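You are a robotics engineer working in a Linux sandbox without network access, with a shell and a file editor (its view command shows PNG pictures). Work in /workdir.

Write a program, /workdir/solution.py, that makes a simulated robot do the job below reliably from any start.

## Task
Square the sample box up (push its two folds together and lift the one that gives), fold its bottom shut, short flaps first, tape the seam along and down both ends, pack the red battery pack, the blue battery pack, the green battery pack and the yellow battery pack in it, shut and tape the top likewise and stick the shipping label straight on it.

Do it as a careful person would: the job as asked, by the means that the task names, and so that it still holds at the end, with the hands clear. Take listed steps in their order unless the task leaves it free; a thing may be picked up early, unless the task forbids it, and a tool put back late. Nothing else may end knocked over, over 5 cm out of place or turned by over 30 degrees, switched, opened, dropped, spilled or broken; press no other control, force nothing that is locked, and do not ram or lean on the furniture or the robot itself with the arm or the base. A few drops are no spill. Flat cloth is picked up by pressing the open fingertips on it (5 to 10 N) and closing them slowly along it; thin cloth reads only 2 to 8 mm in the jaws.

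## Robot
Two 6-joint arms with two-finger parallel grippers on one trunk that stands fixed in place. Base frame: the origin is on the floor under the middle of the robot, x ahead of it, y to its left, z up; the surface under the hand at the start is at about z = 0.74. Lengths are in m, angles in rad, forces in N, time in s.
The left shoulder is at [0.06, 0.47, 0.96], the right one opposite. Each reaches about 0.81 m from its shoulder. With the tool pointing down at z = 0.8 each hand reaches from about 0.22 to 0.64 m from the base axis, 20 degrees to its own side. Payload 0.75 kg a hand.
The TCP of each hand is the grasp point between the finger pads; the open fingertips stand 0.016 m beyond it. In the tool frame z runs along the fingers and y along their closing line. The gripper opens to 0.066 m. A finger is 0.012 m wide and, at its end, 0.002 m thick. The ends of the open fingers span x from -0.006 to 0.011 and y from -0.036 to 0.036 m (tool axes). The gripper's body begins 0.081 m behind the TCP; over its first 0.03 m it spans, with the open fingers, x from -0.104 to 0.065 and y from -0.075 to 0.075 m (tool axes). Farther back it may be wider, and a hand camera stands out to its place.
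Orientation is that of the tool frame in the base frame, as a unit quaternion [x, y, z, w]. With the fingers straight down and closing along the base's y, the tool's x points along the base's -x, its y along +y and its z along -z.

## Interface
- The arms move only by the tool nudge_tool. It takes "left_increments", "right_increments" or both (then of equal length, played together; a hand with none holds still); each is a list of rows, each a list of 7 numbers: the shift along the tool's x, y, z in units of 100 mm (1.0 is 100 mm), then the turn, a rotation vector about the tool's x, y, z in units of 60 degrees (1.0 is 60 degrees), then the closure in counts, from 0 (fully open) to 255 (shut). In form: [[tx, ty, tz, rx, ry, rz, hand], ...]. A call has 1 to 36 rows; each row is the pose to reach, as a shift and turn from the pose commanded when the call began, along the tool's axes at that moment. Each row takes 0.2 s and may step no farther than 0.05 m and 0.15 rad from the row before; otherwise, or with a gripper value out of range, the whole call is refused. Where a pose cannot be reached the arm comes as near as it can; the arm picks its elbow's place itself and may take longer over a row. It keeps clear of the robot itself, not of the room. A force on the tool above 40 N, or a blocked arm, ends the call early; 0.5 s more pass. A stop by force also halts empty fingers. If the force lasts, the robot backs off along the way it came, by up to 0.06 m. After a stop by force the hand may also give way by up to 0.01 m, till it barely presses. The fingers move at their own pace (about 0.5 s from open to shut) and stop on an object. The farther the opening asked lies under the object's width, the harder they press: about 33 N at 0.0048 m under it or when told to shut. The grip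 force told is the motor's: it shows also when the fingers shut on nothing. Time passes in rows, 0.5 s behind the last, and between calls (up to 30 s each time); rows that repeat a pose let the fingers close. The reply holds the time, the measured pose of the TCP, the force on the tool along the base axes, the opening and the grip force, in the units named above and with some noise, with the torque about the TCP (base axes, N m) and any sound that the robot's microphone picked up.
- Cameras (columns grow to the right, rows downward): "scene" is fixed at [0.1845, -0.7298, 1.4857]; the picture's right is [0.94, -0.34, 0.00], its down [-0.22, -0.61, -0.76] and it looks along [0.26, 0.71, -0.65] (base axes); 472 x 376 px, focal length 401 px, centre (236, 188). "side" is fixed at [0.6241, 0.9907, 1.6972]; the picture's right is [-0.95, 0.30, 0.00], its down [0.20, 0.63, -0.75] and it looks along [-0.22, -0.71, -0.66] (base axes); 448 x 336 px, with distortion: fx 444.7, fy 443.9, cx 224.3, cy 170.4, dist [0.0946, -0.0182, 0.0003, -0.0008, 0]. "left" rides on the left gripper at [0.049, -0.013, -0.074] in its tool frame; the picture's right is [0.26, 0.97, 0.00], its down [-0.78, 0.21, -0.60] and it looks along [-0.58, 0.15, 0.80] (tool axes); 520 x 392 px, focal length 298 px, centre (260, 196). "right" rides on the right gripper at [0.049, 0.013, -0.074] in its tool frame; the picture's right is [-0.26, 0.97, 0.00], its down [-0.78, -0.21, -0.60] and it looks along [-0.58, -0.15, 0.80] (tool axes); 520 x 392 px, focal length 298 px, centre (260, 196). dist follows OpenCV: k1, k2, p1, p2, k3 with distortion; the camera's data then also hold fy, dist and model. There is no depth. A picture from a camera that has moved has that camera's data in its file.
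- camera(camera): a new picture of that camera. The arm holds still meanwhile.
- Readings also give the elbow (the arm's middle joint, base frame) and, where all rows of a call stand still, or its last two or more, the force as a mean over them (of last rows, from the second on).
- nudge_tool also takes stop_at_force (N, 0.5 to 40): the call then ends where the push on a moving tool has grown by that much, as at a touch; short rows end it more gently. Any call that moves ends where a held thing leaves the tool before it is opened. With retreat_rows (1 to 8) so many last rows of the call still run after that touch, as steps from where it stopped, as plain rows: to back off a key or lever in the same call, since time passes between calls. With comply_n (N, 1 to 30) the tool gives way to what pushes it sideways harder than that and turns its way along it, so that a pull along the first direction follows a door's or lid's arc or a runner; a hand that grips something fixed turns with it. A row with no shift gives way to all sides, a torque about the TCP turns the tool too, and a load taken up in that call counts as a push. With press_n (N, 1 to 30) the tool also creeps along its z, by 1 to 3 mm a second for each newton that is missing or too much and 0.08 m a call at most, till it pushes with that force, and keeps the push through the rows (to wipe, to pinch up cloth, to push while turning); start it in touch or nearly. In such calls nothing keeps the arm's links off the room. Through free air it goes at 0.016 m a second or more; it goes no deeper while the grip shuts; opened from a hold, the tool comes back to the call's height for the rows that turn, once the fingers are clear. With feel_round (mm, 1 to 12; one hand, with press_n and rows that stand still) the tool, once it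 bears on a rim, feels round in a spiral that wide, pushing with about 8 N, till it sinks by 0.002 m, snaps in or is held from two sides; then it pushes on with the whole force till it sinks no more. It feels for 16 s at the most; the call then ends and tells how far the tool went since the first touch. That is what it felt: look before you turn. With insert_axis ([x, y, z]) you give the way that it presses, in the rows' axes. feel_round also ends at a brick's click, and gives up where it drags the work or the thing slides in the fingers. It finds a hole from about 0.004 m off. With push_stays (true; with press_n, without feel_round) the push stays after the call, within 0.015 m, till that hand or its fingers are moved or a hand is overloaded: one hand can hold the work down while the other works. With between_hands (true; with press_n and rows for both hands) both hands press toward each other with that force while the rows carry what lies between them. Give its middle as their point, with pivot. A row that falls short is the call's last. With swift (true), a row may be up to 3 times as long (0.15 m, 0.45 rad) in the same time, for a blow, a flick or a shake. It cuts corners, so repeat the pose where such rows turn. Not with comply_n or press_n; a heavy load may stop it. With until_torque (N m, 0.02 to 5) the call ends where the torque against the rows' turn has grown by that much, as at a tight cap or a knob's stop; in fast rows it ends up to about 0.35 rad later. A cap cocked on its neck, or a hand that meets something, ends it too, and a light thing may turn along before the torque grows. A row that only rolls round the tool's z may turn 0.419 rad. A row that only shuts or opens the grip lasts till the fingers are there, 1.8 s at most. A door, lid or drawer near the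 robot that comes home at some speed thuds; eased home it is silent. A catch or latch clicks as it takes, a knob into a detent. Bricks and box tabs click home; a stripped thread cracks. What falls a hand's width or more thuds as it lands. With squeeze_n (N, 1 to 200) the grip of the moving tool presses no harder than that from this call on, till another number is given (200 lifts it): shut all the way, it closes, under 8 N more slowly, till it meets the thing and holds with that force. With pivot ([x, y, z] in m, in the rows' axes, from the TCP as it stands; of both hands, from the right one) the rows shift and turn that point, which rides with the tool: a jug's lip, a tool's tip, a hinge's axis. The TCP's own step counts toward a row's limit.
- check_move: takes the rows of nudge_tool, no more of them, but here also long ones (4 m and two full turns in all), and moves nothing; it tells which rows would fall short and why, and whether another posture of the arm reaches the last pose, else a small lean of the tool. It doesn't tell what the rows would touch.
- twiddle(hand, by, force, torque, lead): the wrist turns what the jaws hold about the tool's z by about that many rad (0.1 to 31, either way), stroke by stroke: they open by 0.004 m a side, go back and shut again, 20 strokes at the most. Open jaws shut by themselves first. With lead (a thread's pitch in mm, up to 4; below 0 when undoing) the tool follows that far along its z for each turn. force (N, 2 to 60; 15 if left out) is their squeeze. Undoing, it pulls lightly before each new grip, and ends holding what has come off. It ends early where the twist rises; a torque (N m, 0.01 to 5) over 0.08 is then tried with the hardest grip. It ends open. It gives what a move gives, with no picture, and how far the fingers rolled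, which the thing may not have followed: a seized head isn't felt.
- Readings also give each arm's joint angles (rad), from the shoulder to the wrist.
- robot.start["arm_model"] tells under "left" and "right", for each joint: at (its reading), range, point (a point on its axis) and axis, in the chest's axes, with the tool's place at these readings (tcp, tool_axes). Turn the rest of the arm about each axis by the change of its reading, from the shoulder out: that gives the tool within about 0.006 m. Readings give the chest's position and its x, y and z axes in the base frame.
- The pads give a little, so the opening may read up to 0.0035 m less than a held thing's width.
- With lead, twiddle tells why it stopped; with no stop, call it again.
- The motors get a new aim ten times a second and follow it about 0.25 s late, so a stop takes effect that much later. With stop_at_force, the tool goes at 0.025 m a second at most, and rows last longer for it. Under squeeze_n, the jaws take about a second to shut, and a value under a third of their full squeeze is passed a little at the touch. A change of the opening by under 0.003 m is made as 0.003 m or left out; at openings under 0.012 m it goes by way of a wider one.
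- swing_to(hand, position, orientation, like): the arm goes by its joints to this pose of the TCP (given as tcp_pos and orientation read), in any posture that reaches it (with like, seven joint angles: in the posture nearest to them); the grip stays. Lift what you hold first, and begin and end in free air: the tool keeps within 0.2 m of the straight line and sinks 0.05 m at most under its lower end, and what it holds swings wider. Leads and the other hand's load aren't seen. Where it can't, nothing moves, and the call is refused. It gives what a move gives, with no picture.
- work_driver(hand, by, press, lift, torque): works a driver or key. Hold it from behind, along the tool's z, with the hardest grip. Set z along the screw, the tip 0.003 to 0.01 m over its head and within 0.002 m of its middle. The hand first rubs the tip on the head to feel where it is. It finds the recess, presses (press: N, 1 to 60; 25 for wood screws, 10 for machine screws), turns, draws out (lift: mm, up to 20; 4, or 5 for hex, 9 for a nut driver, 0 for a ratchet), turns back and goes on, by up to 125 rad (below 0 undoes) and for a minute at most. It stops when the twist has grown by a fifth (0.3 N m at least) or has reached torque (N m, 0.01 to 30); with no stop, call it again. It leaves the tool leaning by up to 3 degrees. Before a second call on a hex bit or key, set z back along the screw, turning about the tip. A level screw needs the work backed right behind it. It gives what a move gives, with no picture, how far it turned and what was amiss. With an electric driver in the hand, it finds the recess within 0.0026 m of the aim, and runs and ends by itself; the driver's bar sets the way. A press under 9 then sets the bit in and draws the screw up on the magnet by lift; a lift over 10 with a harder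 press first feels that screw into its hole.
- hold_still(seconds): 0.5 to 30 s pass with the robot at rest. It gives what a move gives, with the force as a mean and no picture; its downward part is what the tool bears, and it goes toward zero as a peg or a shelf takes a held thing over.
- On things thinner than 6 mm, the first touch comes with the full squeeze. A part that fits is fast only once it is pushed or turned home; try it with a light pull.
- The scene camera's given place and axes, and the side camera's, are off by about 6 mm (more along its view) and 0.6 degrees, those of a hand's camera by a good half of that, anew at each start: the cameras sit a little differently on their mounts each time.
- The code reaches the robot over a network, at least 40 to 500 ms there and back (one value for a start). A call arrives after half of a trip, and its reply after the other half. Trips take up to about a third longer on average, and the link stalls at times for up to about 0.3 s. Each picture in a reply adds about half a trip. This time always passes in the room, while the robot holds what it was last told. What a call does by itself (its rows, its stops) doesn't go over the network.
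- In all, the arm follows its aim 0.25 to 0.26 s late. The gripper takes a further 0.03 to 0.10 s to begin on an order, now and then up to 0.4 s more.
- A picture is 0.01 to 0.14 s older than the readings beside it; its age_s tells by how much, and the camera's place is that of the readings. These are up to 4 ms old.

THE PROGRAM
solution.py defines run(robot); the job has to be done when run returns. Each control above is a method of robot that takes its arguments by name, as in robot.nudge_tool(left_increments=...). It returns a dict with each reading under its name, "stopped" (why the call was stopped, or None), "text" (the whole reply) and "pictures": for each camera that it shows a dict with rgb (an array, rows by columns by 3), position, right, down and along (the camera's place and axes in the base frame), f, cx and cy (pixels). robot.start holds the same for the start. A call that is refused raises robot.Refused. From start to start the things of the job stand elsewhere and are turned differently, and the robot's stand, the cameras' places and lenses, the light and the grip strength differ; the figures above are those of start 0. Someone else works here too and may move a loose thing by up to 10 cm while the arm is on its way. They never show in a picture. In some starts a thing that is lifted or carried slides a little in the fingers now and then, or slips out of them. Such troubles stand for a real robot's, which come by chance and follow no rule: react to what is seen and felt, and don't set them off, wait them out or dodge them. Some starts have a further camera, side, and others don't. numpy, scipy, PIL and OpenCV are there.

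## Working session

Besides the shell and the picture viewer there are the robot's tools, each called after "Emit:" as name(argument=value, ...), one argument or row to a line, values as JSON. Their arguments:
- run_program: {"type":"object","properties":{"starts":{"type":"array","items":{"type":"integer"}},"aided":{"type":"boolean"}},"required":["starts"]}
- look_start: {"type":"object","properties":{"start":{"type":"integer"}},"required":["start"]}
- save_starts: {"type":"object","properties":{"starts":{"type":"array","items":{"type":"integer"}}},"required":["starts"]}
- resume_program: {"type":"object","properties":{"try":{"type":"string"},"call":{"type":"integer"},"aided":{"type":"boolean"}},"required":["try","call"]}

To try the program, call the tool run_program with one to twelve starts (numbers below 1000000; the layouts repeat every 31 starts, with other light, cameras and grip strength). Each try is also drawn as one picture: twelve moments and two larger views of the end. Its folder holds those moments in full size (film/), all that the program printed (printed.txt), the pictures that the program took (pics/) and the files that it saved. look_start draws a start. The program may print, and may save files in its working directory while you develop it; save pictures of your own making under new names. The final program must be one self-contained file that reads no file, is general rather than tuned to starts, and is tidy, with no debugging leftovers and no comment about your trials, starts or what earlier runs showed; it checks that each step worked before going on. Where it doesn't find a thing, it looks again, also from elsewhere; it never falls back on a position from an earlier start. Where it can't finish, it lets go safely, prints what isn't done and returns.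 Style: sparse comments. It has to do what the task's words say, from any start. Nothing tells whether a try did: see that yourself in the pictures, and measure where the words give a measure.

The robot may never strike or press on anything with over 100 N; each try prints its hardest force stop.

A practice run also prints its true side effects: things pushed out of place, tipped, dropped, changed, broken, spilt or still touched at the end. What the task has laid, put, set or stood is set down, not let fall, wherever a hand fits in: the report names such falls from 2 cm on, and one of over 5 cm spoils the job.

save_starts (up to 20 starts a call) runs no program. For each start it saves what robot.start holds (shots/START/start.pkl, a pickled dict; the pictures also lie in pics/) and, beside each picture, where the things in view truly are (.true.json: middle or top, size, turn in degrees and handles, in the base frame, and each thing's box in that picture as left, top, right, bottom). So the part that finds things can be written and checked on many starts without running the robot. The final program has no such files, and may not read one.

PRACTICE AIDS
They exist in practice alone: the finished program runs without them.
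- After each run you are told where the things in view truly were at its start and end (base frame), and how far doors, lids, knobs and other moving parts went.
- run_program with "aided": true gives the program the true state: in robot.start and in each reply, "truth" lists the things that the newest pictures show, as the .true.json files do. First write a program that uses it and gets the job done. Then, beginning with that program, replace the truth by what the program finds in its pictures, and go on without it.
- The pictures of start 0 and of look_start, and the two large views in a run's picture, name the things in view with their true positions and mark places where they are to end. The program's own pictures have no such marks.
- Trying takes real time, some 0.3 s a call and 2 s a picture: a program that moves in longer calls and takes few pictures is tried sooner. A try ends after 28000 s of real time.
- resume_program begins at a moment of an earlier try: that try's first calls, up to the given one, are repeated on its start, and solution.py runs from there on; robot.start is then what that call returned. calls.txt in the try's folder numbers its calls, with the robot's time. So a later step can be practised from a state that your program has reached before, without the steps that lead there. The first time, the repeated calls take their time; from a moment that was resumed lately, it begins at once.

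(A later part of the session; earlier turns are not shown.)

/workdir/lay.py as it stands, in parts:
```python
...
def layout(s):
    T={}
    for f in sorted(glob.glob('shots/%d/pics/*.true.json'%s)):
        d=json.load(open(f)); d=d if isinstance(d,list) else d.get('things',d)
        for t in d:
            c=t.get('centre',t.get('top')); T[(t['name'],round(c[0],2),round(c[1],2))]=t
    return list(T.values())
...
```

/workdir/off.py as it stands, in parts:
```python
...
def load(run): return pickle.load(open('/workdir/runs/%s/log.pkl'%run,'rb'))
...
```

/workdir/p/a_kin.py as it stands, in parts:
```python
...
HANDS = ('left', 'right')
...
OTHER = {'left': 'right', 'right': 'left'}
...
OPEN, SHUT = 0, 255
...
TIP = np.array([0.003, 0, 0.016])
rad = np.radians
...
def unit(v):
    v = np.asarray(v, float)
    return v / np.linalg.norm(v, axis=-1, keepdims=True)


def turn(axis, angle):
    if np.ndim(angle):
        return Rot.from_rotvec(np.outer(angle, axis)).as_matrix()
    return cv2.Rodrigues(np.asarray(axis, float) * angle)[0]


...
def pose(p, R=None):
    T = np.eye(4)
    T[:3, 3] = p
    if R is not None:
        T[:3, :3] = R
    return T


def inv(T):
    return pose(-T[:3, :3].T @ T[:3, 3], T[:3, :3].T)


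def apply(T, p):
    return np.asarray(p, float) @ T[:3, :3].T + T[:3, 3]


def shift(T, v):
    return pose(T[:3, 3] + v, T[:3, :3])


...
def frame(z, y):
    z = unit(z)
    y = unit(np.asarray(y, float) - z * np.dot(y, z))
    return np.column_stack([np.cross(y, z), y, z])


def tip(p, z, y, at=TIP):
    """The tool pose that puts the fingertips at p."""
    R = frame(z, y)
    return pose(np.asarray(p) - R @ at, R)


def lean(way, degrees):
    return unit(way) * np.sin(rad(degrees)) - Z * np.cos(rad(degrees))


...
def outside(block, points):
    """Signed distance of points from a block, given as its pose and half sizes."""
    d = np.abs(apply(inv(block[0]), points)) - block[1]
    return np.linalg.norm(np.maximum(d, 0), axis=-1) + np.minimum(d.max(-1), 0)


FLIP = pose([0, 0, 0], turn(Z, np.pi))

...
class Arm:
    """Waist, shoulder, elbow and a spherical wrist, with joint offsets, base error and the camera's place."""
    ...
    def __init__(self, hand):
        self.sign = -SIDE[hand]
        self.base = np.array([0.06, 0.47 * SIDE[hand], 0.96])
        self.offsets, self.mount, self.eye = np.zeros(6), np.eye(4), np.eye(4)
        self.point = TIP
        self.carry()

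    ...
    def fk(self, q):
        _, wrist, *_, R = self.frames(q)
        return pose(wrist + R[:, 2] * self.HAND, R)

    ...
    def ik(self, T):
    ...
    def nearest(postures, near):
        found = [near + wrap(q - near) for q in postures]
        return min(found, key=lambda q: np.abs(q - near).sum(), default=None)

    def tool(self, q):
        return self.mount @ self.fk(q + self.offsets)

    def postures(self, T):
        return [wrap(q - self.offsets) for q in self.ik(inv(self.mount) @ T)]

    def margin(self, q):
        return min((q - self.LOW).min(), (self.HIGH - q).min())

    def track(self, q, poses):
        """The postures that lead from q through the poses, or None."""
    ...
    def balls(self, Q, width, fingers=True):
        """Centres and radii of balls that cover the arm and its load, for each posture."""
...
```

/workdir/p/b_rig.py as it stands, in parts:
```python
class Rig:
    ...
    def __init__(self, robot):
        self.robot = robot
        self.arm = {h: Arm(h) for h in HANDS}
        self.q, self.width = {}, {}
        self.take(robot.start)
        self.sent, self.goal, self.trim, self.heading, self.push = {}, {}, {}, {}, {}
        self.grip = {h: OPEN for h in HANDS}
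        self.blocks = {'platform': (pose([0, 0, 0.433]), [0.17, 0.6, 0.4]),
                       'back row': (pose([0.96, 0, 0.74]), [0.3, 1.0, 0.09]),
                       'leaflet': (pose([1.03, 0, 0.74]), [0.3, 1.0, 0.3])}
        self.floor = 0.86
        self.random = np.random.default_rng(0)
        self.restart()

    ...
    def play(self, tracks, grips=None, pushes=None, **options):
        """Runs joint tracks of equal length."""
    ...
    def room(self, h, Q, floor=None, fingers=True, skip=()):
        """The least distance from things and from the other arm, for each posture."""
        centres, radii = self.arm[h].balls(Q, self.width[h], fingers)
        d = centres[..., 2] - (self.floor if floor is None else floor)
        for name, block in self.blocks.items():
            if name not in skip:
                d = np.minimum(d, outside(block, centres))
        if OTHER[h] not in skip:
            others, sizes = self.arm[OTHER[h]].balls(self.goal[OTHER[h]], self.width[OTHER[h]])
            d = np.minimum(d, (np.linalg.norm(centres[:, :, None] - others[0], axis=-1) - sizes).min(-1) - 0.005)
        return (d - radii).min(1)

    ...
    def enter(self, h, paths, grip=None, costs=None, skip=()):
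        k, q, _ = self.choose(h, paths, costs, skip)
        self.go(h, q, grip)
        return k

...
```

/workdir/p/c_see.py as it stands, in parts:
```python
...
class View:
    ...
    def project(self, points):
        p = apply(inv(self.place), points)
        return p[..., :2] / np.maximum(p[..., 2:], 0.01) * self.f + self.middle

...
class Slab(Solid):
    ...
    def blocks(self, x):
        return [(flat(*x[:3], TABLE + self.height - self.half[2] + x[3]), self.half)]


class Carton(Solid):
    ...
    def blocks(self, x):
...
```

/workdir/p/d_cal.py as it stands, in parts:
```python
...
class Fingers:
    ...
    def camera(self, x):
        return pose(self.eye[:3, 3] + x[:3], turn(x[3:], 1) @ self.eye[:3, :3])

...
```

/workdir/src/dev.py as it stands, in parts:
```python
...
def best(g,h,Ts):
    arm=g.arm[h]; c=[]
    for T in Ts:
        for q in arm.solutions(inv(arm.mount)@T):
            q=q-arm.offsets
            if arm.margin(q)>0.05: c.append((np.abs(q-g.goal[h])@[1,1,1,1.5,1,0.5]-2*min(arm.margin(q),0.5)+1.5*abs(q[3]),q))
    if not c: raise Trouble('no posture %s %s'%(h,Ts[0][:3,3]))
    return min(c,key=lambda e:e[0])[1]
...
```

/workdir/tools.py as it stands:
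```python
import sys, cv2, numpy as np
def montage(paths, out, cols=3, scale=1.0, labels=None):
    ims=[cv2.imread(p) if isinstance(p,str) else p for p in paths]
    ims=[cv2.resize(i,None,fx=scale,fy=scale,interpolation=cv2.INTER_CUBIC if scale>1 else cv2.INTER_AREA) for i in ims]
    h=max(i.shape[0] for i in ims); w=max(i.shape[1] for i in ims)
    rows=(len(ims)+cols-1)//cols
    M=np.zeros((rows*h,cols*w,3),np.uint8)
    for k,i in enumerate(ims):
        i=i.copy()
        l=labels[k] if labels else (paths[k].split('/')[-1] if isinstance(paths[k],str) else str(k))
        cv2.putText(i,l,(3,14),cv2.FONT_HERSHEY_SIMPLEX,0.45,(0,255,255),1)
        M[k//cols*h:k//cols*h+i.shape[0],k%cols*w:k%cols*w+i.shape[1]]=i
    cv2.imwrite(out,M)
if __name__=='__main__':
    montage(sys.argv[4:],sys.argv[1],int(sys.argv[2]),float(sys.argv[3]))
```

View /workdir/start0/pics/000_scene.png

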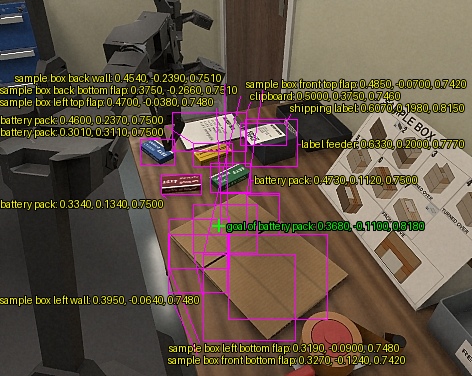

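View /workdir/v/b.png

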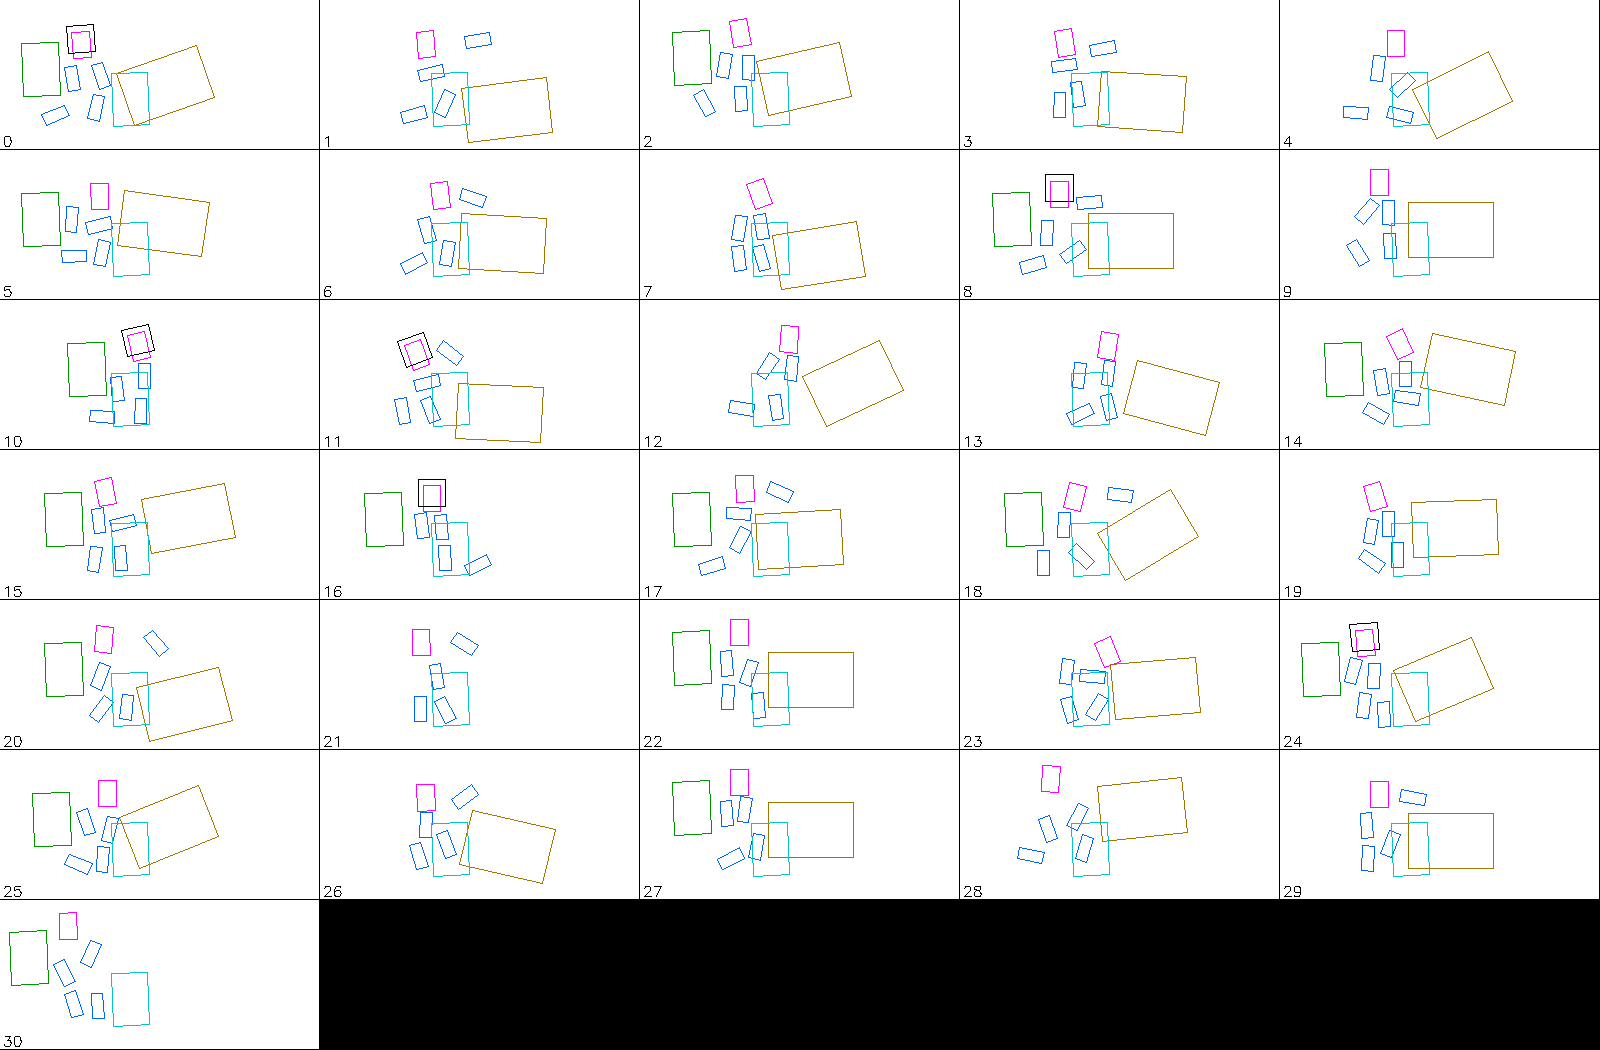

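```bash
cd /workdir; for k in 12 13 14 15 22 23 24 25 26 27 28 29 30; do echo "#e$k"; cut -c1-420 src/e$k.py | grep -v '^def main'; done
```

```text
#e12
    g=resume(robot,'016_start0',177); snap(g,'side','scene',tag='a'); B=boxframe(g); rim=TABLE+0.166
    fold_short(g,B,rim); home(g); snap(g,'side','scene',tag='short'); B=boxframe(g)
    yaw(g,'right',B,rim,[0.40,-0.06],rad(86)); home(g); snap(g,'side','scene',tag='yawed'); B=boxframe(g)
    t=thing(g.robot,'red tape gun')
    fold_long(g,B,rim)
    G=pose([0.44,-0.45,TABLE],turn(Z,rad(6))); h='right'
    T=G@tip([-0.052,-0.017,0.009],-Z,Y,(0.003,0,0.016))
    g.sweep({h:best(g,h,[up(T,0.15)])},{h:60}); g.follow({h:up(T,0.06)}); g.settle(h); g.follow({h:T},step=0.01); g.settle(h); g.jaws(h,255); state(g,'gun',[h]); snap(g,'right','side',tag='gun')
    pickle.dump((B,inv(g.now[h])@G),open('gun.pkl','wb'))
    g.follow({h:up(T,0.08)},step=0.008); state(g,'lifted',[h]); g.take(g.robot.hold_still(seconds=2));  state(g,'lifted',[h]); print(g.last['right_wrist_torque']); snap(g,'right','side',tag='lifted'); print(thing(g.robot,'red tape gun'))
#e13
    g=resume(robot,'017_start0',187); snap(g,'side','scene',tag='a'); B=boxframe(g); rim=TABLE+0.166
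    fold_short(g,B,rim,134,hold=20,start=60); snap(g,'side',tag='134 held')
    fold_short(g,B,rim,144,start=60); snap(g,'side',tag='144')
    fold_short(g,B,rim,152,start=60); home(g); snap(g,'side','scene',tag='152')
#e14
    g=resume(robot,'018_start0',211); snap(g,'side','scene',tag='a'); B=boxframe(g); rim=TABLE+0.166
    yaw(g,'right',B,rim,[0.40,-0.05],rad(88)); home(g); snap(g,'side','scene',tag='yawed'); B=boxframe(g)
    P,K=fold_long(g,B,rim)
    g.follow({h:[P(K[h],x) for x in (70,80,90,96)] for h in HANDS},step=0.008); state(g,'long'); snap(g,'side',tag='shut')
    g.take(g.robot.hold_still(seconds=25)); print(angles(g.robot))
    g.follow({h:[P(K[h],x)[0] for x in (80,60,45,30,15)] for h in HANDS},step=0.008); snap(g,'side',tag='free')
    for k in range(3):
        g.take(g.robot.hold_still(seconds=10)); snap(g,'side',tag='wait')
#e15
    g=resume(robot,'019_start0',247); rim=TABLE+0.166
    g.follow({'left':shift(g.aim('left'),[0,0.05,0.08]),'right':shift(g.aim('right'),[0,-0.08,0.08])})
    snap(g,'side','scene',tag='a'); B=boxframe(g)
    a=level(B); a=a if a[0]>0 else -a; b=np.cross(Z,a); top=np.r_[B[:2,3],rim]
    S=lambda z: straddle(top,a,0.0,z)
    g.sweep({'right':tip([0.35,-0.42,1.0],-Z,Y)})
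    q=best(g,'left',[S(0.08)]); print(q); g.sweep({'left':q},{'left':0}); g.follow({'left':S(0.06)}); g.settle('left')
    for t in (5,30,90):
        g.follow({'left':[S(0.04),(S(0.0),-10*Z),(S(0),-14*Z)]},step=0.008); state(g,'held',['left']); print(angles(g.robot))
        t0=time.time()
        while t>0: g.take(g.robot.hold_still(seconds=min(t,30))); t-=30
        print(time.time()-t0); snap(g,'side',tag='held')
        g.follow({'left':[S(0.01),S(0.06)]},step=0.008); snap(g,'side',tag='free')
    g.follow({'left':[S(0.04),(S(0.0),-10*Z),(S(0),-14*Z)]},step=0.008)
    G=pose([0.44,-0.45,TABLE],turn(Z,rad(6))); h='right'
    T=G@tip([-0.052,-0.017,0.009],-Z,Y,(0.003,0,0.016))
    g.sweep({h:best(g,h,[up(T,0.15)])},{h:60}); g.follow({h:up(T,0.06)}); g.settle(h); snap(g,'right',tag='pre'); g.follow({h:T},step=0.01); g.settle(h); g.jaws(h,255); state(g,'gun',[h]); snap(g,'right','side',tag='gun')
    pickle.dump((B,inv(g.now[h])@G),open('gun.pkl','wb'))
    g.follow({h:up(T,0.08)},step=0.008); state(g,'lifted',[h]); g.take(g.robot.hold_still(seconds=2));  state(g,'lifted',[h]); print(g.last['right_wrist_torque']); snap(g,'right','side',tag='lifted'); print(thing(g.robot,'red tape gun'))
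#e22
    g=resume(robot,'027_start0',301); h='right'; H,top,a=gunsetup(g,'027'); W=0.1256
    P,rep=tapepass(g,H,top,a); inhand(g,H)
    for psi in (40,48,56,64):
        g.follow({h:P(-W-(psi-32)*0.0003,-0.058,psi,2)},step=0.004); rep('tilt %d'%psi)
    for k in range(1,5):
        g.follow({h:P(-W-0.01-0.008*k,-0.058+0.03*k,64)},step=0.008); rep('away')
    g.follow({h:shift(P(-0.1,0.1,50)[0],-Y*0.25)})
    g.follow({'left':[up(g.aim('left'),0.01),shift(g.aim('left'),[0,0.15,0.15])]}); snap(g,'side','scene',tag='done')
    look(g,'left',[0.62,0.13,1.02],[0.515,-0.05,0.88],'farwall')
#e23
    g=resume(robot,'018_start0',211); snap(g,'side','scene',tag='a'); B=boxframe(g); rim=TABLE+0.166
    a=level(B); a=a if a[1]<0 else -a
    yaw(g,'right',B,rim,[0.38,-0.105],rad(14)-np.arctan2(a[1],a[0])); home(g); snap(g,'side','scene',tag='yawed'); B=boxframe(g)
    P,K=fold_long(g,B,rim)
    g.follow({h:[P(K[h],x) for x in (70,80,90,94)] for h in HANDS},step=0.008)
    g.follow({h:[P(K[h],x)[0] for x in (80,60,45,30)] for h in HANDS},step=0.01)
    g.follow({'left':shift(g.aim('left'),[0,0.05,0.08]),'right':shift(g.aim('right'),[0,-0.08,0.08])})
    g.sweep({'right':tip([0.35,-0.42,1.0],-Z,Y)})
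    snap(g,'side','scene',tag='a'); B=boxframe(g)
    a=level(B); a=a if a[0]>0 else -a; b=np.cross(Z,a); top=np.r_[B[:2,3],rim+0.0018]
    S=lambda z: straddle(top,a,-0.025,z)
    q=best(g,'left',[S(0.07)]); print(q); g.sweep({'left':q},{'left':0}); g.follow({'left':S(0.055)}); g.settle('left')
    g.follow({'left':[S(0.04),(S(0.0),-10*Z),(S(0),-14*Z)]},step=0.008); state(g,'held',['left']); snap(g,'side','right',tag='held')
    h='right'; H,T=takegun(g,27); g.follow({h:up(T,0.2)})
    P=lambda d,z,psi: gunat(top,a,d,z,psi)@inv(H)
    g.follow({h:[shift(P(0.14,0.04,45),-b*0.2),P(0.15,0.02,76),P(0.138,-0.04,82)]}); snap(g,'side',tag='before'); H=inhand(g,H)
    pickle.dump((H,top,a),open('tape.pkl','wb')); g.arm[h].point=apply(H,ROLLER)
    P,rep=tapepass(g,H,top,a); inhand(g,H)
#e24
    g=resume(robot,'029_start0',228); snap(g,'side','scene',tag='a'); B=boxframe(g); rim=TABLE+0.166
    a=level(B); a=a if a[0]>0 else -a; top=np.r_[B[:2,3],rim]
    shut_long(g,top,a)
    g.sweep({'right':tip([0.33,-0.46,0.95],tilt(X,27),Y)},{'right':0})
    snap(g,'side','scene',tag='a'); B=boxframe(g)
    a=level(B); a=a if a[0]>0 else -a; b=np.cross(Z,a); top=np.r_[B[:2,3],rim+0.0018]
    snap(g,'right',tag='gun'); h='right'; H,T=takegun(g,27); g.follow({h:up(T,0.2)})
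    P=lambda d,z,psi: gunat(top,a,d,z,psi)@inv(H)
    g.follow({h:[shift(P(0.14,0.04,45),-b*0.2),P(0.15,0.02,76),P(0.138,-0.04,82)]}); snap(g,'side',tag='before'); H=inhand(g,H)
    pickle.dump((H,top,a),open('tape.pkl','wb')); g.arm[h].point=apply(H,ROLLER)
    P,rep=tapepass(g,H,top,a); inhand(g,H)
#e25
    g=resume(robot,'031_start0',246); snap(g,'side','scene',tag='a'); B=boxframe(g); rim=TABLE+0.166
    a=level(B); a=a if a[0]>0 else -a; b=np.cross(Z,a); top=np.r_[B[:2,3],rim+0.0018]
    h='right'; H,T=takegun(g,27); g.follow({h:up(T,0.2)})
    P=lambda d,z,psi: gunat(top,a,d,z,psi)@inv(H)
    g.follow({h:[shift(P(0.14,0.04,45),-b*0.2),P(0.15,0.02,76),P(0.138,-0.04,82)]}); snap(g,'side',tag='before'); H=inhand(g,H)
    pickle.dump((H,top,a),open('tape.pkl','wb')); g.arm[h].point=apply(H,ROLLER)
    P,rep=tapepass(g,H,top,a); inhand(g,H)
#e26
    g=resume(robot,'032_start0',298); h='right'; H,top,a=gunsetup(g,'032'); b=np.cross(Z,a); W=0.1136; r=0.012
    P=lambda d,z,psi,fa=0,fz=0: (gunat(top,a,d,z,psi)@inv(H),a*fa+Z*fz)
    def rep(tag):
        p=apply(g.now[h]@H,ROLLER)-top; p=np.array([p@a,p@b,p[2]]); print(' ',g.robot.n,tag,(p*1000).round(1),g.force(h),g.last['right_wrist_torque'],g.width[h]); return p
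    g.follow({h:P(-W-r,-0.066,40,4,-1)},step=0.004); rep('down')
    for psi in (46,52,57,62):
        off=max(r,-0.0115*np.cos(rad(psi))+0.026*np.sin(rad(psi)))
        g.follow({h:P(-W-off,-0.066,psi,3)},step=0.004,swing=0.04); rep('tilt %d'%psi)
    snap(g,'side','scene',tag='tilt')
    for k in range(1,6):
        g.follow({h:P(-W-off-0.006*k,-0.066+0.012*k,62-2*k)},step=0.006); rep('away')
    g.follow({h:P(-W-0.04,0.06,45)},step=0.006); rep('away')
    g.follow({h:shift(P(-0.08,0.1,40)[0],-b*0.25)})
    g.follow({'left':[up(g.aim('left'),0.01),shift(g.aim('left'),[0,0.15,0.15])]}); snap(g,'side','scene',tag='done')
    look(g,'left',[0.16,0.0,1.02],[0.28,-0.135,0.88],'nearwall'); look(g,'left',[0.36,0.05,1.1],[0.39,-0.11,0.9],'top')
#e27
    g=resume(robot,'033_start0',320); h='right'; H,top,a=gunsetup(g,'032'); b=np.cross(Z,a)
    g.sweep({'left':best(g,'left',[tip([0.33,0.2,1.0],-Z,Y)])})
    T=pose([0.44,-0.45,TABLE],turn(Z,rad(6)))@inv(H)
    g.follow({h:[up(T,0.2),up(T,0.02)]}); g.settle(h); g.follow({h:T},step=0.005); state(g,'put',[h]); g.arm[h].load=0; g.arm[h].point=0.016*Z; g.jaws(h,60); g.follow({h:[T@pose([0,0,-0.06]),up(T,0.22)]})
    snap(g,'side','scene',tag='a'); B=boxframe(g); a=level(B); a=a if a[0]>0 else -a; b=np.cross(Z,a)
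    tumble2(g,B[:3,3]-Z*0.015,b,0.0786,np.array([0.38,-0.11,TABLE+0.1136]),TABLE+0.175)
    snap(g,'side','scene',tag='b'); B=boxframe(g); b=B[:3,1]*[1,1,0]; b=unit(b if b[1]>0 else -b); a=np.cross(b,Z)
    tumble2(g,B[:3,3]-a*0.015,b,0.0786,np.array([0.39,-0.11,TABLE+0.0473+0.015]),TABLE+0.17)
    snap(g,'side','scene',tag='c'); B=boxframe(g); a=level(B); a=a if a[0]>0 else -a
    spread(g,np.r_[B[:2,3],B[2,3]+0.0455],a); g.sweep({'left':tip([0.33,0.2,1.0],-Z,Y),'right':tip([0.33,-0.4,1.0],-Z,Y)}); snap(g,'side','scene',tag='d'); B=boxframe(g)
#e28
    g=resume(robot,'034_start0',331)
    snap(g,'side','scene',tag='a'); B=boxframe(g); a=level(B); a=a if a[0]>0 else -a; b=np.cross(Z,a)
    tumble2(g,B[:3,3]-Z*0.015,b,0.0786,np.array([0.38,-0.11,TABLE+0.1136]),TABLE+0.175)
    snap(g,'side','scene',tag='b'); B=boxframe(g); b=B[:3,1]*[1,1,0]; b=unit(b if b[1]>0 else -b); a=np.cross(b,Z)
    tumble2(g,B[:3,3]-a*0.015,b,0.0786,np.array([0.39,-0.11,TABLE+0.0473+0.015]),TABLE+0.17)
    snap(g,'side','scene',tag='c'); B=boxframe(g); a=level(B); a=a if a[0]>0 else -a
    spread(g,np.r_[B[:2,3],B[2,3]+0.0455],a); g.sweep({'left':tip([0.33,0.2,1.0],-Z,Y),'right':tip([0.33,-0.4,1.0],-Z,Y)}); snap(g,'side','scene',tag='d'); B=boxframe(g)
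#e29
    g=resume(robot,'035_start0',343)
    snap(g,'side','scene',tag='b'); B=boxframe(g); b=B[:3,1]*[1,1,0]; b=unit(b if b[1]>0 else -b); a=np.cross(b,Z)
    tumble2(g,B[:3,3]-a*0.015,b,0.0786,np.array([0.365,-0.015,TABLE+0.0473+0.015]),TABLE+0.17,rad(4)-np.arctan2(a[1],a[0]))
    snap(g,'side','scene',tag='c'); B=boxframe(g); a=level(B); a=a if a[0]>0 else -a
    spread(g,np.r_[B[:2,3],B[2,3]+0.0455],a,-85); g.sweep({'left':tip([0.33,0.2,1.0],-Z,Y),'right':tip([0.33,-0.4,1.0],-Z,Y)}); snap(g,'side','scene',tag='d'); B=boxframe(g)
    a=level(B); a=a if a[0]>0 else -a
    for k,(p,yw) in enumerate((([0.299,0.316,0.77],113),([0.457,0.247,0.77],1),([0.301,0.311,0.75],-67),([0.459,0.238,0.75],9))):
        pack(g,'left',p,yw,B[:3,3],a,k)
    snap(g,'side','scene',tag='e'); B=boxframe(g)
#e30
    g=resume(robot,'036_start0',452); snap(g,'side','scene',tag='a'); B=boxframe(g); a=level(B); a=a if a[0]>0 else -a
    fold_short2(g,np.r_[B[:2,3],B[2,3]+0.0418],a); snap(g,'side','scene',tag='b')
    fold_long2(g,np.r_[B[:2,3],B[2,3]+0.0455],a,-41); g.sweep({'left':tip([0.33,0.25,1.0],-Z,Y),'right':tip([0.33,-0.55,0.9],-Z,Y)},{'left':0,'right':0}); snap(g,'side','scene',tag='c'); boxframe(g)
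```

```bash
cd /workdir; cat > t24.py <<'E'
exec(open('off.py').read()); exec(open('lay.py').read().split("if __name__")[0])
for s in range(31):
    for t in layout(s):
        if t['name']!='battery pack': continue
        p=np.r_[t['centre'][:2],0.745]; u=turn(Z,rad(t['yaw']))[:,0]; v=np.cross(Z,u); best={}
        for h in HANDS:
            arm=Arm(h); c=[]
            for pit,ro in product(range(-60,61,10),range(-25,26,5)):
                R=turn(u,rad(ro))@turn(v,rad(pit))
                ok=False
                for k in (1,-1):
                    T=tip(p,R@-Z,R@v*k)
                    for q in arm.postures(T):
                        if arm.margin(q)>0.05 and arm.track(q,[shift(T,Z*0.04)]) is not None: ok=True
                if ok: c.append((abs(pit)+4*abs(ro),pit,ro))
            best[h]=min(c,default=(999,))
        if min(b[0] for b in best.values())>0: print(s,t['centre'][:2],t['yaw'],best)
E
python3 t24.py
```

```text
1 [0.626, -0.135] -81.0 {'left': (999,), 'right': (80, 0, 20)}
3 [0.59, -0.07] 100.0 {'left': (999,), 'right': (80, -20, -15)}
6 [0.593, -0.112] 71.0 {'left': (999,), 'right': (20, -20, 0)}
7 [0.469, 0.024] 8.0 {'left': (10, -10, 0), 'right': (20, -20, 0)}
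8 [0.575, -0.011] 95.0 {'left': (100, 40, -15), 'right': (110, -30, -20)}
9 [0.53, 0.08] -1.0 {'left': (10, -10, 0), 'right': (999,)}
11 [0.571, -0.013] -128.0 {'left': (999,), 'right': (30, 30, 0)}
12 [0.514, -0.003] -33.0 {'left': (20, -20, 0), 'right': (70, -10, 15)}
13 [0.474, 0.034] -6.0 {'left': (10, -10, 0), 'right': (50, -30, 5)}
14 [0.481, 0.006] -1.0 {'left': (20, -20, 0), 'right': (20, -20, 0)}
15 [0.485, 0.017] 104.0 {'left': (10, 10, 0), 'right': (40, -40, 0)}
16 [0.467, 0.024] 4.0 {'left': (10, -10, 0), 'right': (20, -20, 0)}
17 [0.619, -0.056] 66.0 {'left': (999,), 'right': (40, -40, 0)}
18 [0.607, -0.145] -97.0 {'left': (999,), 'right': (30, 30, 0)}
20 [0.614, -0.125] 41.0 {'left': (999,), 'right': (20, -20, 0)}
21 [0.611, -0.076] 58.0 {'left': (999,), 'right': (30, -30, 0)}
23 [0.47, -0.025] 85.0 {'left': (30, 30, 0), 'right': (10, -10, 0)}
26 [0.598, -0.078] -54.0 {'left': (999,), 'right': (100, 0, 25)}
27 [0.543, 0.096] 172.0 {'left': (10, 10, 0), 'right': (999,)}
28 [0.511, 0.04] -27.0 {'left': (10, -10, 0), 'right': (110, -10, 25)}
29 [0.595, -0.026] 79.0 {'left': (999,), 'right': (80, -40, -10)}
30 [0.568, 0.156] -24.0 {'left': (10, -10, 0), 'right': (999,)}
```

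```bash
cd /workdir; ls runs/038_start0/*.png | head -30; python3 - <<'E'
exec(open('off.py').read())
st,L=load('043_start0'); e=[e for e in L if e['call']=='camera'][1]; print([k for k in e['reply']], e['reply']['pictures']['left'].keys())
for r in ('043_start0','043_start11','043_start12','043_start23'):
    a,s,T=pickle.load(open('runs/%s/cal.pkl'%r,'rb')); print([(t['name'][:12],t['centre'][:2],t.get('yaw')) for t in T if not t['name'].startswith(('sample box ','battery'))])
E
python3 tools.py v/a.png 3 1 runs/038_start0/s*_pre_right.png runs/038_start0/s*_lifted_right.png runs/038_start0/s*_up_right.png runs/038_start0/s*_show_left.png runs/038_start0/s*_up_side.png runs/038_start0/s*_held_side.png
```

```text
runs/038_start0/film.png
runs/038_start0/s466_a_side.png
runs/038_start0/s467_a_scene.png
runs/038_start0/s475_c_side.png
runs/038_start0/s476_c_scene.png
runs/038_start0/s479_pre_right.png
runs/038_start0/s485_gripped_right.png
runs/038_start0/s488_lifted_right.png
runs/038_start0/s489_lifted_side.png
runs/038_start0/s491_up_side.png
runs/038_start0/s492_up_right.png
runs/038_start0/s494_show_left.png
runs/038_start0/s501_held_side.png
runs/038_start0/s511_far_side.png
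runs/038_start0/s528_beside_side.png
runs/038_start0/s541_down_side.png
runs/038_start0/s542_down_scene.png
runs/038_start0/s544_end_side.png
['stopped', 'taken', 'truth', 'pictures'] dict_keys(['position', 'right', 'down', 'along', 'f', 'cx', 'cy', 'age_s', 'rgb'])
[('sample box', [0.406, -0.097], -71.0), ('shipping lab', [0.607, 0.198], -85.0), ('red tape gun', [0.44, -0.45], 6.0), ('clipboard', [0.5, 0.375], -88.0), ('spare tape r', [0.36, -0.635], 90.0), ('label feeder', [0.633, 0.2], -85.0), ('papers tray', [0.82, 0.27], -90.0), ('leaflet', [0.787, -0.214], -91.0), ('spare tape r', [0.54, -0.64], 90.0)]
[('sample box', [0.315, -0.154], -93.0), ('shipping lab', [0.562, 0.13], -70.0), ('clipboard', [0.45, 0.325], -88.0), ('red tape gun', [0.438, -0.529], -7.0), ('label feeder', [0.586, 0.139], -70.0), ('papers tray', [0.77, 0.22], -90.0), ('leaflet', [0.752, -0.207], -93.0), ('spare tape r', [0.31, -0.685], 90.0), ('spare tape r', [0.49, -0.69], 90.0)]
[('sample box', [0.408, -0.306], -65.0), ('shipping lab', [0.631, -0.097], -94.0), ('clipboard', [0.5, 0.175], -88.0), ('label feeder', [0.657, -0.099], -94.0), ('papers tray', [0.82, 0.07], -90.0), ('leaflet', [0.745, -0.415], -79.0), ('red tape gun', [0.414, -0.662], 6.0)]
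[('sample box', [0.412, -0.223], -85.0), ('shipping lab', [0.575, -0.09], -68.0), ('red tape gun', [0.46, -0.575], 18.0), ('clipboard', [0.5, 0.225], -88.0), ('papers tray', [0.82, 0.12], -90.0), ('label feeder', [0.599, -0.08], -68.0), ('leaflet', [0.817, -0.33], -90.0)]
```

View /workdir/v/a.png

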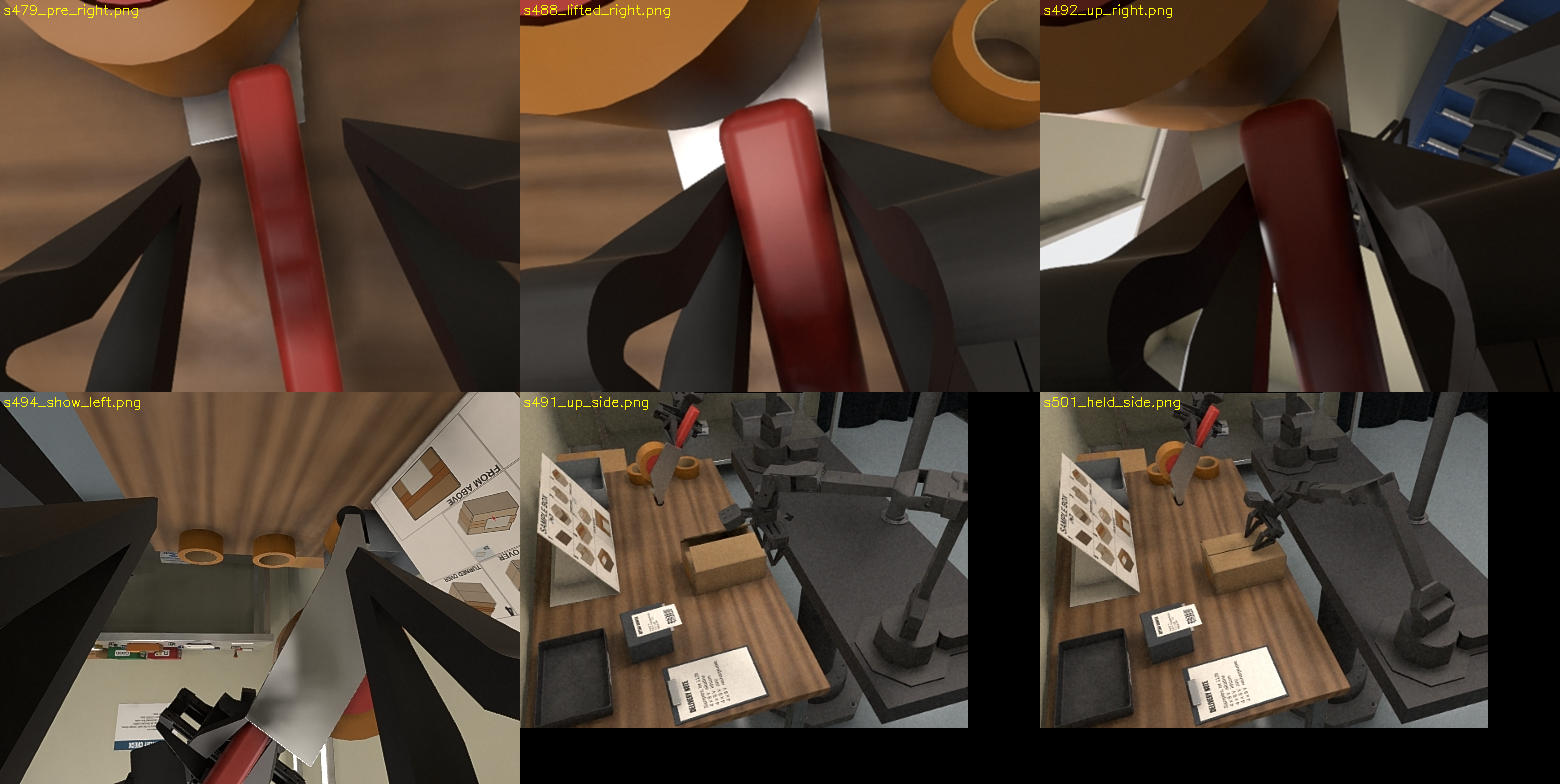

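```bash
cd /workdir; python3 - <<'E'
import re
def sub(f,a,b,n=1):
    s=open(f).read(); assert s.count(a)>=1,(f,a); open(f,'w').write(s.replace(a,b) if n==0 else s.replace(a,b,n))
f='p/b_rig.py'
sub(f,"""        self.blocks = {'platform': (pose([0, 0, 0.433]), [0.17, 0.6, 0.4]),
                       'back row': (pose([0.96, 0, 0.74]), [0.3, 1.0, 0.09]),
                       'leaflet': (pose([1.03, 0, 0.74]), [0.3, 1.0, 0.3])}
""","""        self.blocks = {'platform': [(pose([0, 0, 0.433]), [0.17, 0.6, 0.4])],
                       'back row': [(pose([0.98, 0, 0.74]), [0.3, 1.0, 0.09]), (pose([1.03, 0, 0.74]), [0.3, 1.0, 0.3])]}
        self.lens = {}
        for h, arm in self.arm.items():
            self.lens[h] = arm.eye = inv(arm.fk(self.q[h])) @ camera_pose(robot.start['pictures'][h])
""")
sub(f,"""        for name, block in self.blocks.items():
            if name not in skip:
                d = np.minimum(d, outside(block, centres))
""","""        for name, blocks in self.blocks.items():
            for block in blocks * (name not in skip):
                d = np.minimum(d, outside(block, centres))
""")
open(f,'a').write('''
    def shoot(self, h):
        """A picture with the fingers and the other arm masked out, and the posture that it was taken in."""
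        arm, other = self.arm[h], OTHER[h]
        self.play({h: [self.goal[h]] * 3})
        picture = self.robot.camera(camera=h)['pictures'][h]
        q = arm.nearest(arm.ik(camera_pose(picture) @ inv(self.lens[h])), self.q[h])
        q = self.q[h] if q is None or np.abs(q - self.q[h]).max() > 0.05 else q
        view = View(picture, arm.tool(q) @ arm.eye)
        if self.grip[h] == OPEN:
            view.free *= arm.free
        centres, radii = self.arm[other].balls(self.q[other], self.width[other])
        depths = apply(inv(view.place), centres[0])[:, 2]
        for uv, radius, depth in zip(view.project(centres[0]), radii, depths):
            if depth > 0.05:
                cv2.circle(view.free, tuple(map(int, uv)), int((radius + 0.01) / depth * view.f), 0, -1)
        return view, q

    def look(self, h, target, way=None, far=0.28):
        """A view of the target from a place that is easy to reach, if possible along the given way."""
        arm, paths, costs = self.arm[h], [], []
        sight = arm.eye[:3, :3] @ unit([0, -0.15, 1])
        for heading, pitch, more in product(np.arange(18) * np.pi / 9, (-20, -5, 10), (0, 0.06)):
            R = turn(Z, heading) @ frame(lean(X, pitch), Y)
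            paths.append([pose(target - R @ (sight * (far + more) + arm.eye[:3, 3]), R)])
            costs.append(3 * more + (0.01 * pitch if way is None else 3 * np.linalg.norm(R @ sight - unit(way))))
        self.enter(h, paths, OPEN, costs)
        return self.shoot(h)[0]
''')
f='p/a_kin.py'
sub(f,"        self.point = TIP\n","        self.point, self.free = TIP, 1\n")
sub(f,"FLIP = pose(",'''def camera_pose(picture):
    return pose(picture['position'], frame(picture['along'], picture['down']))


FLIP = pose(''')
E
grep -n "class Carton" -A36 p/c_see.py | head -3
```

```text
233:class Carton(Solid):
234-    """The box. Parameters: x, y, yaw of its length, height error, skew, and the angles of the flaps at one end,
235-    inward from straight: the long ones at +y and -y, the short ones at +x and -x."""
```

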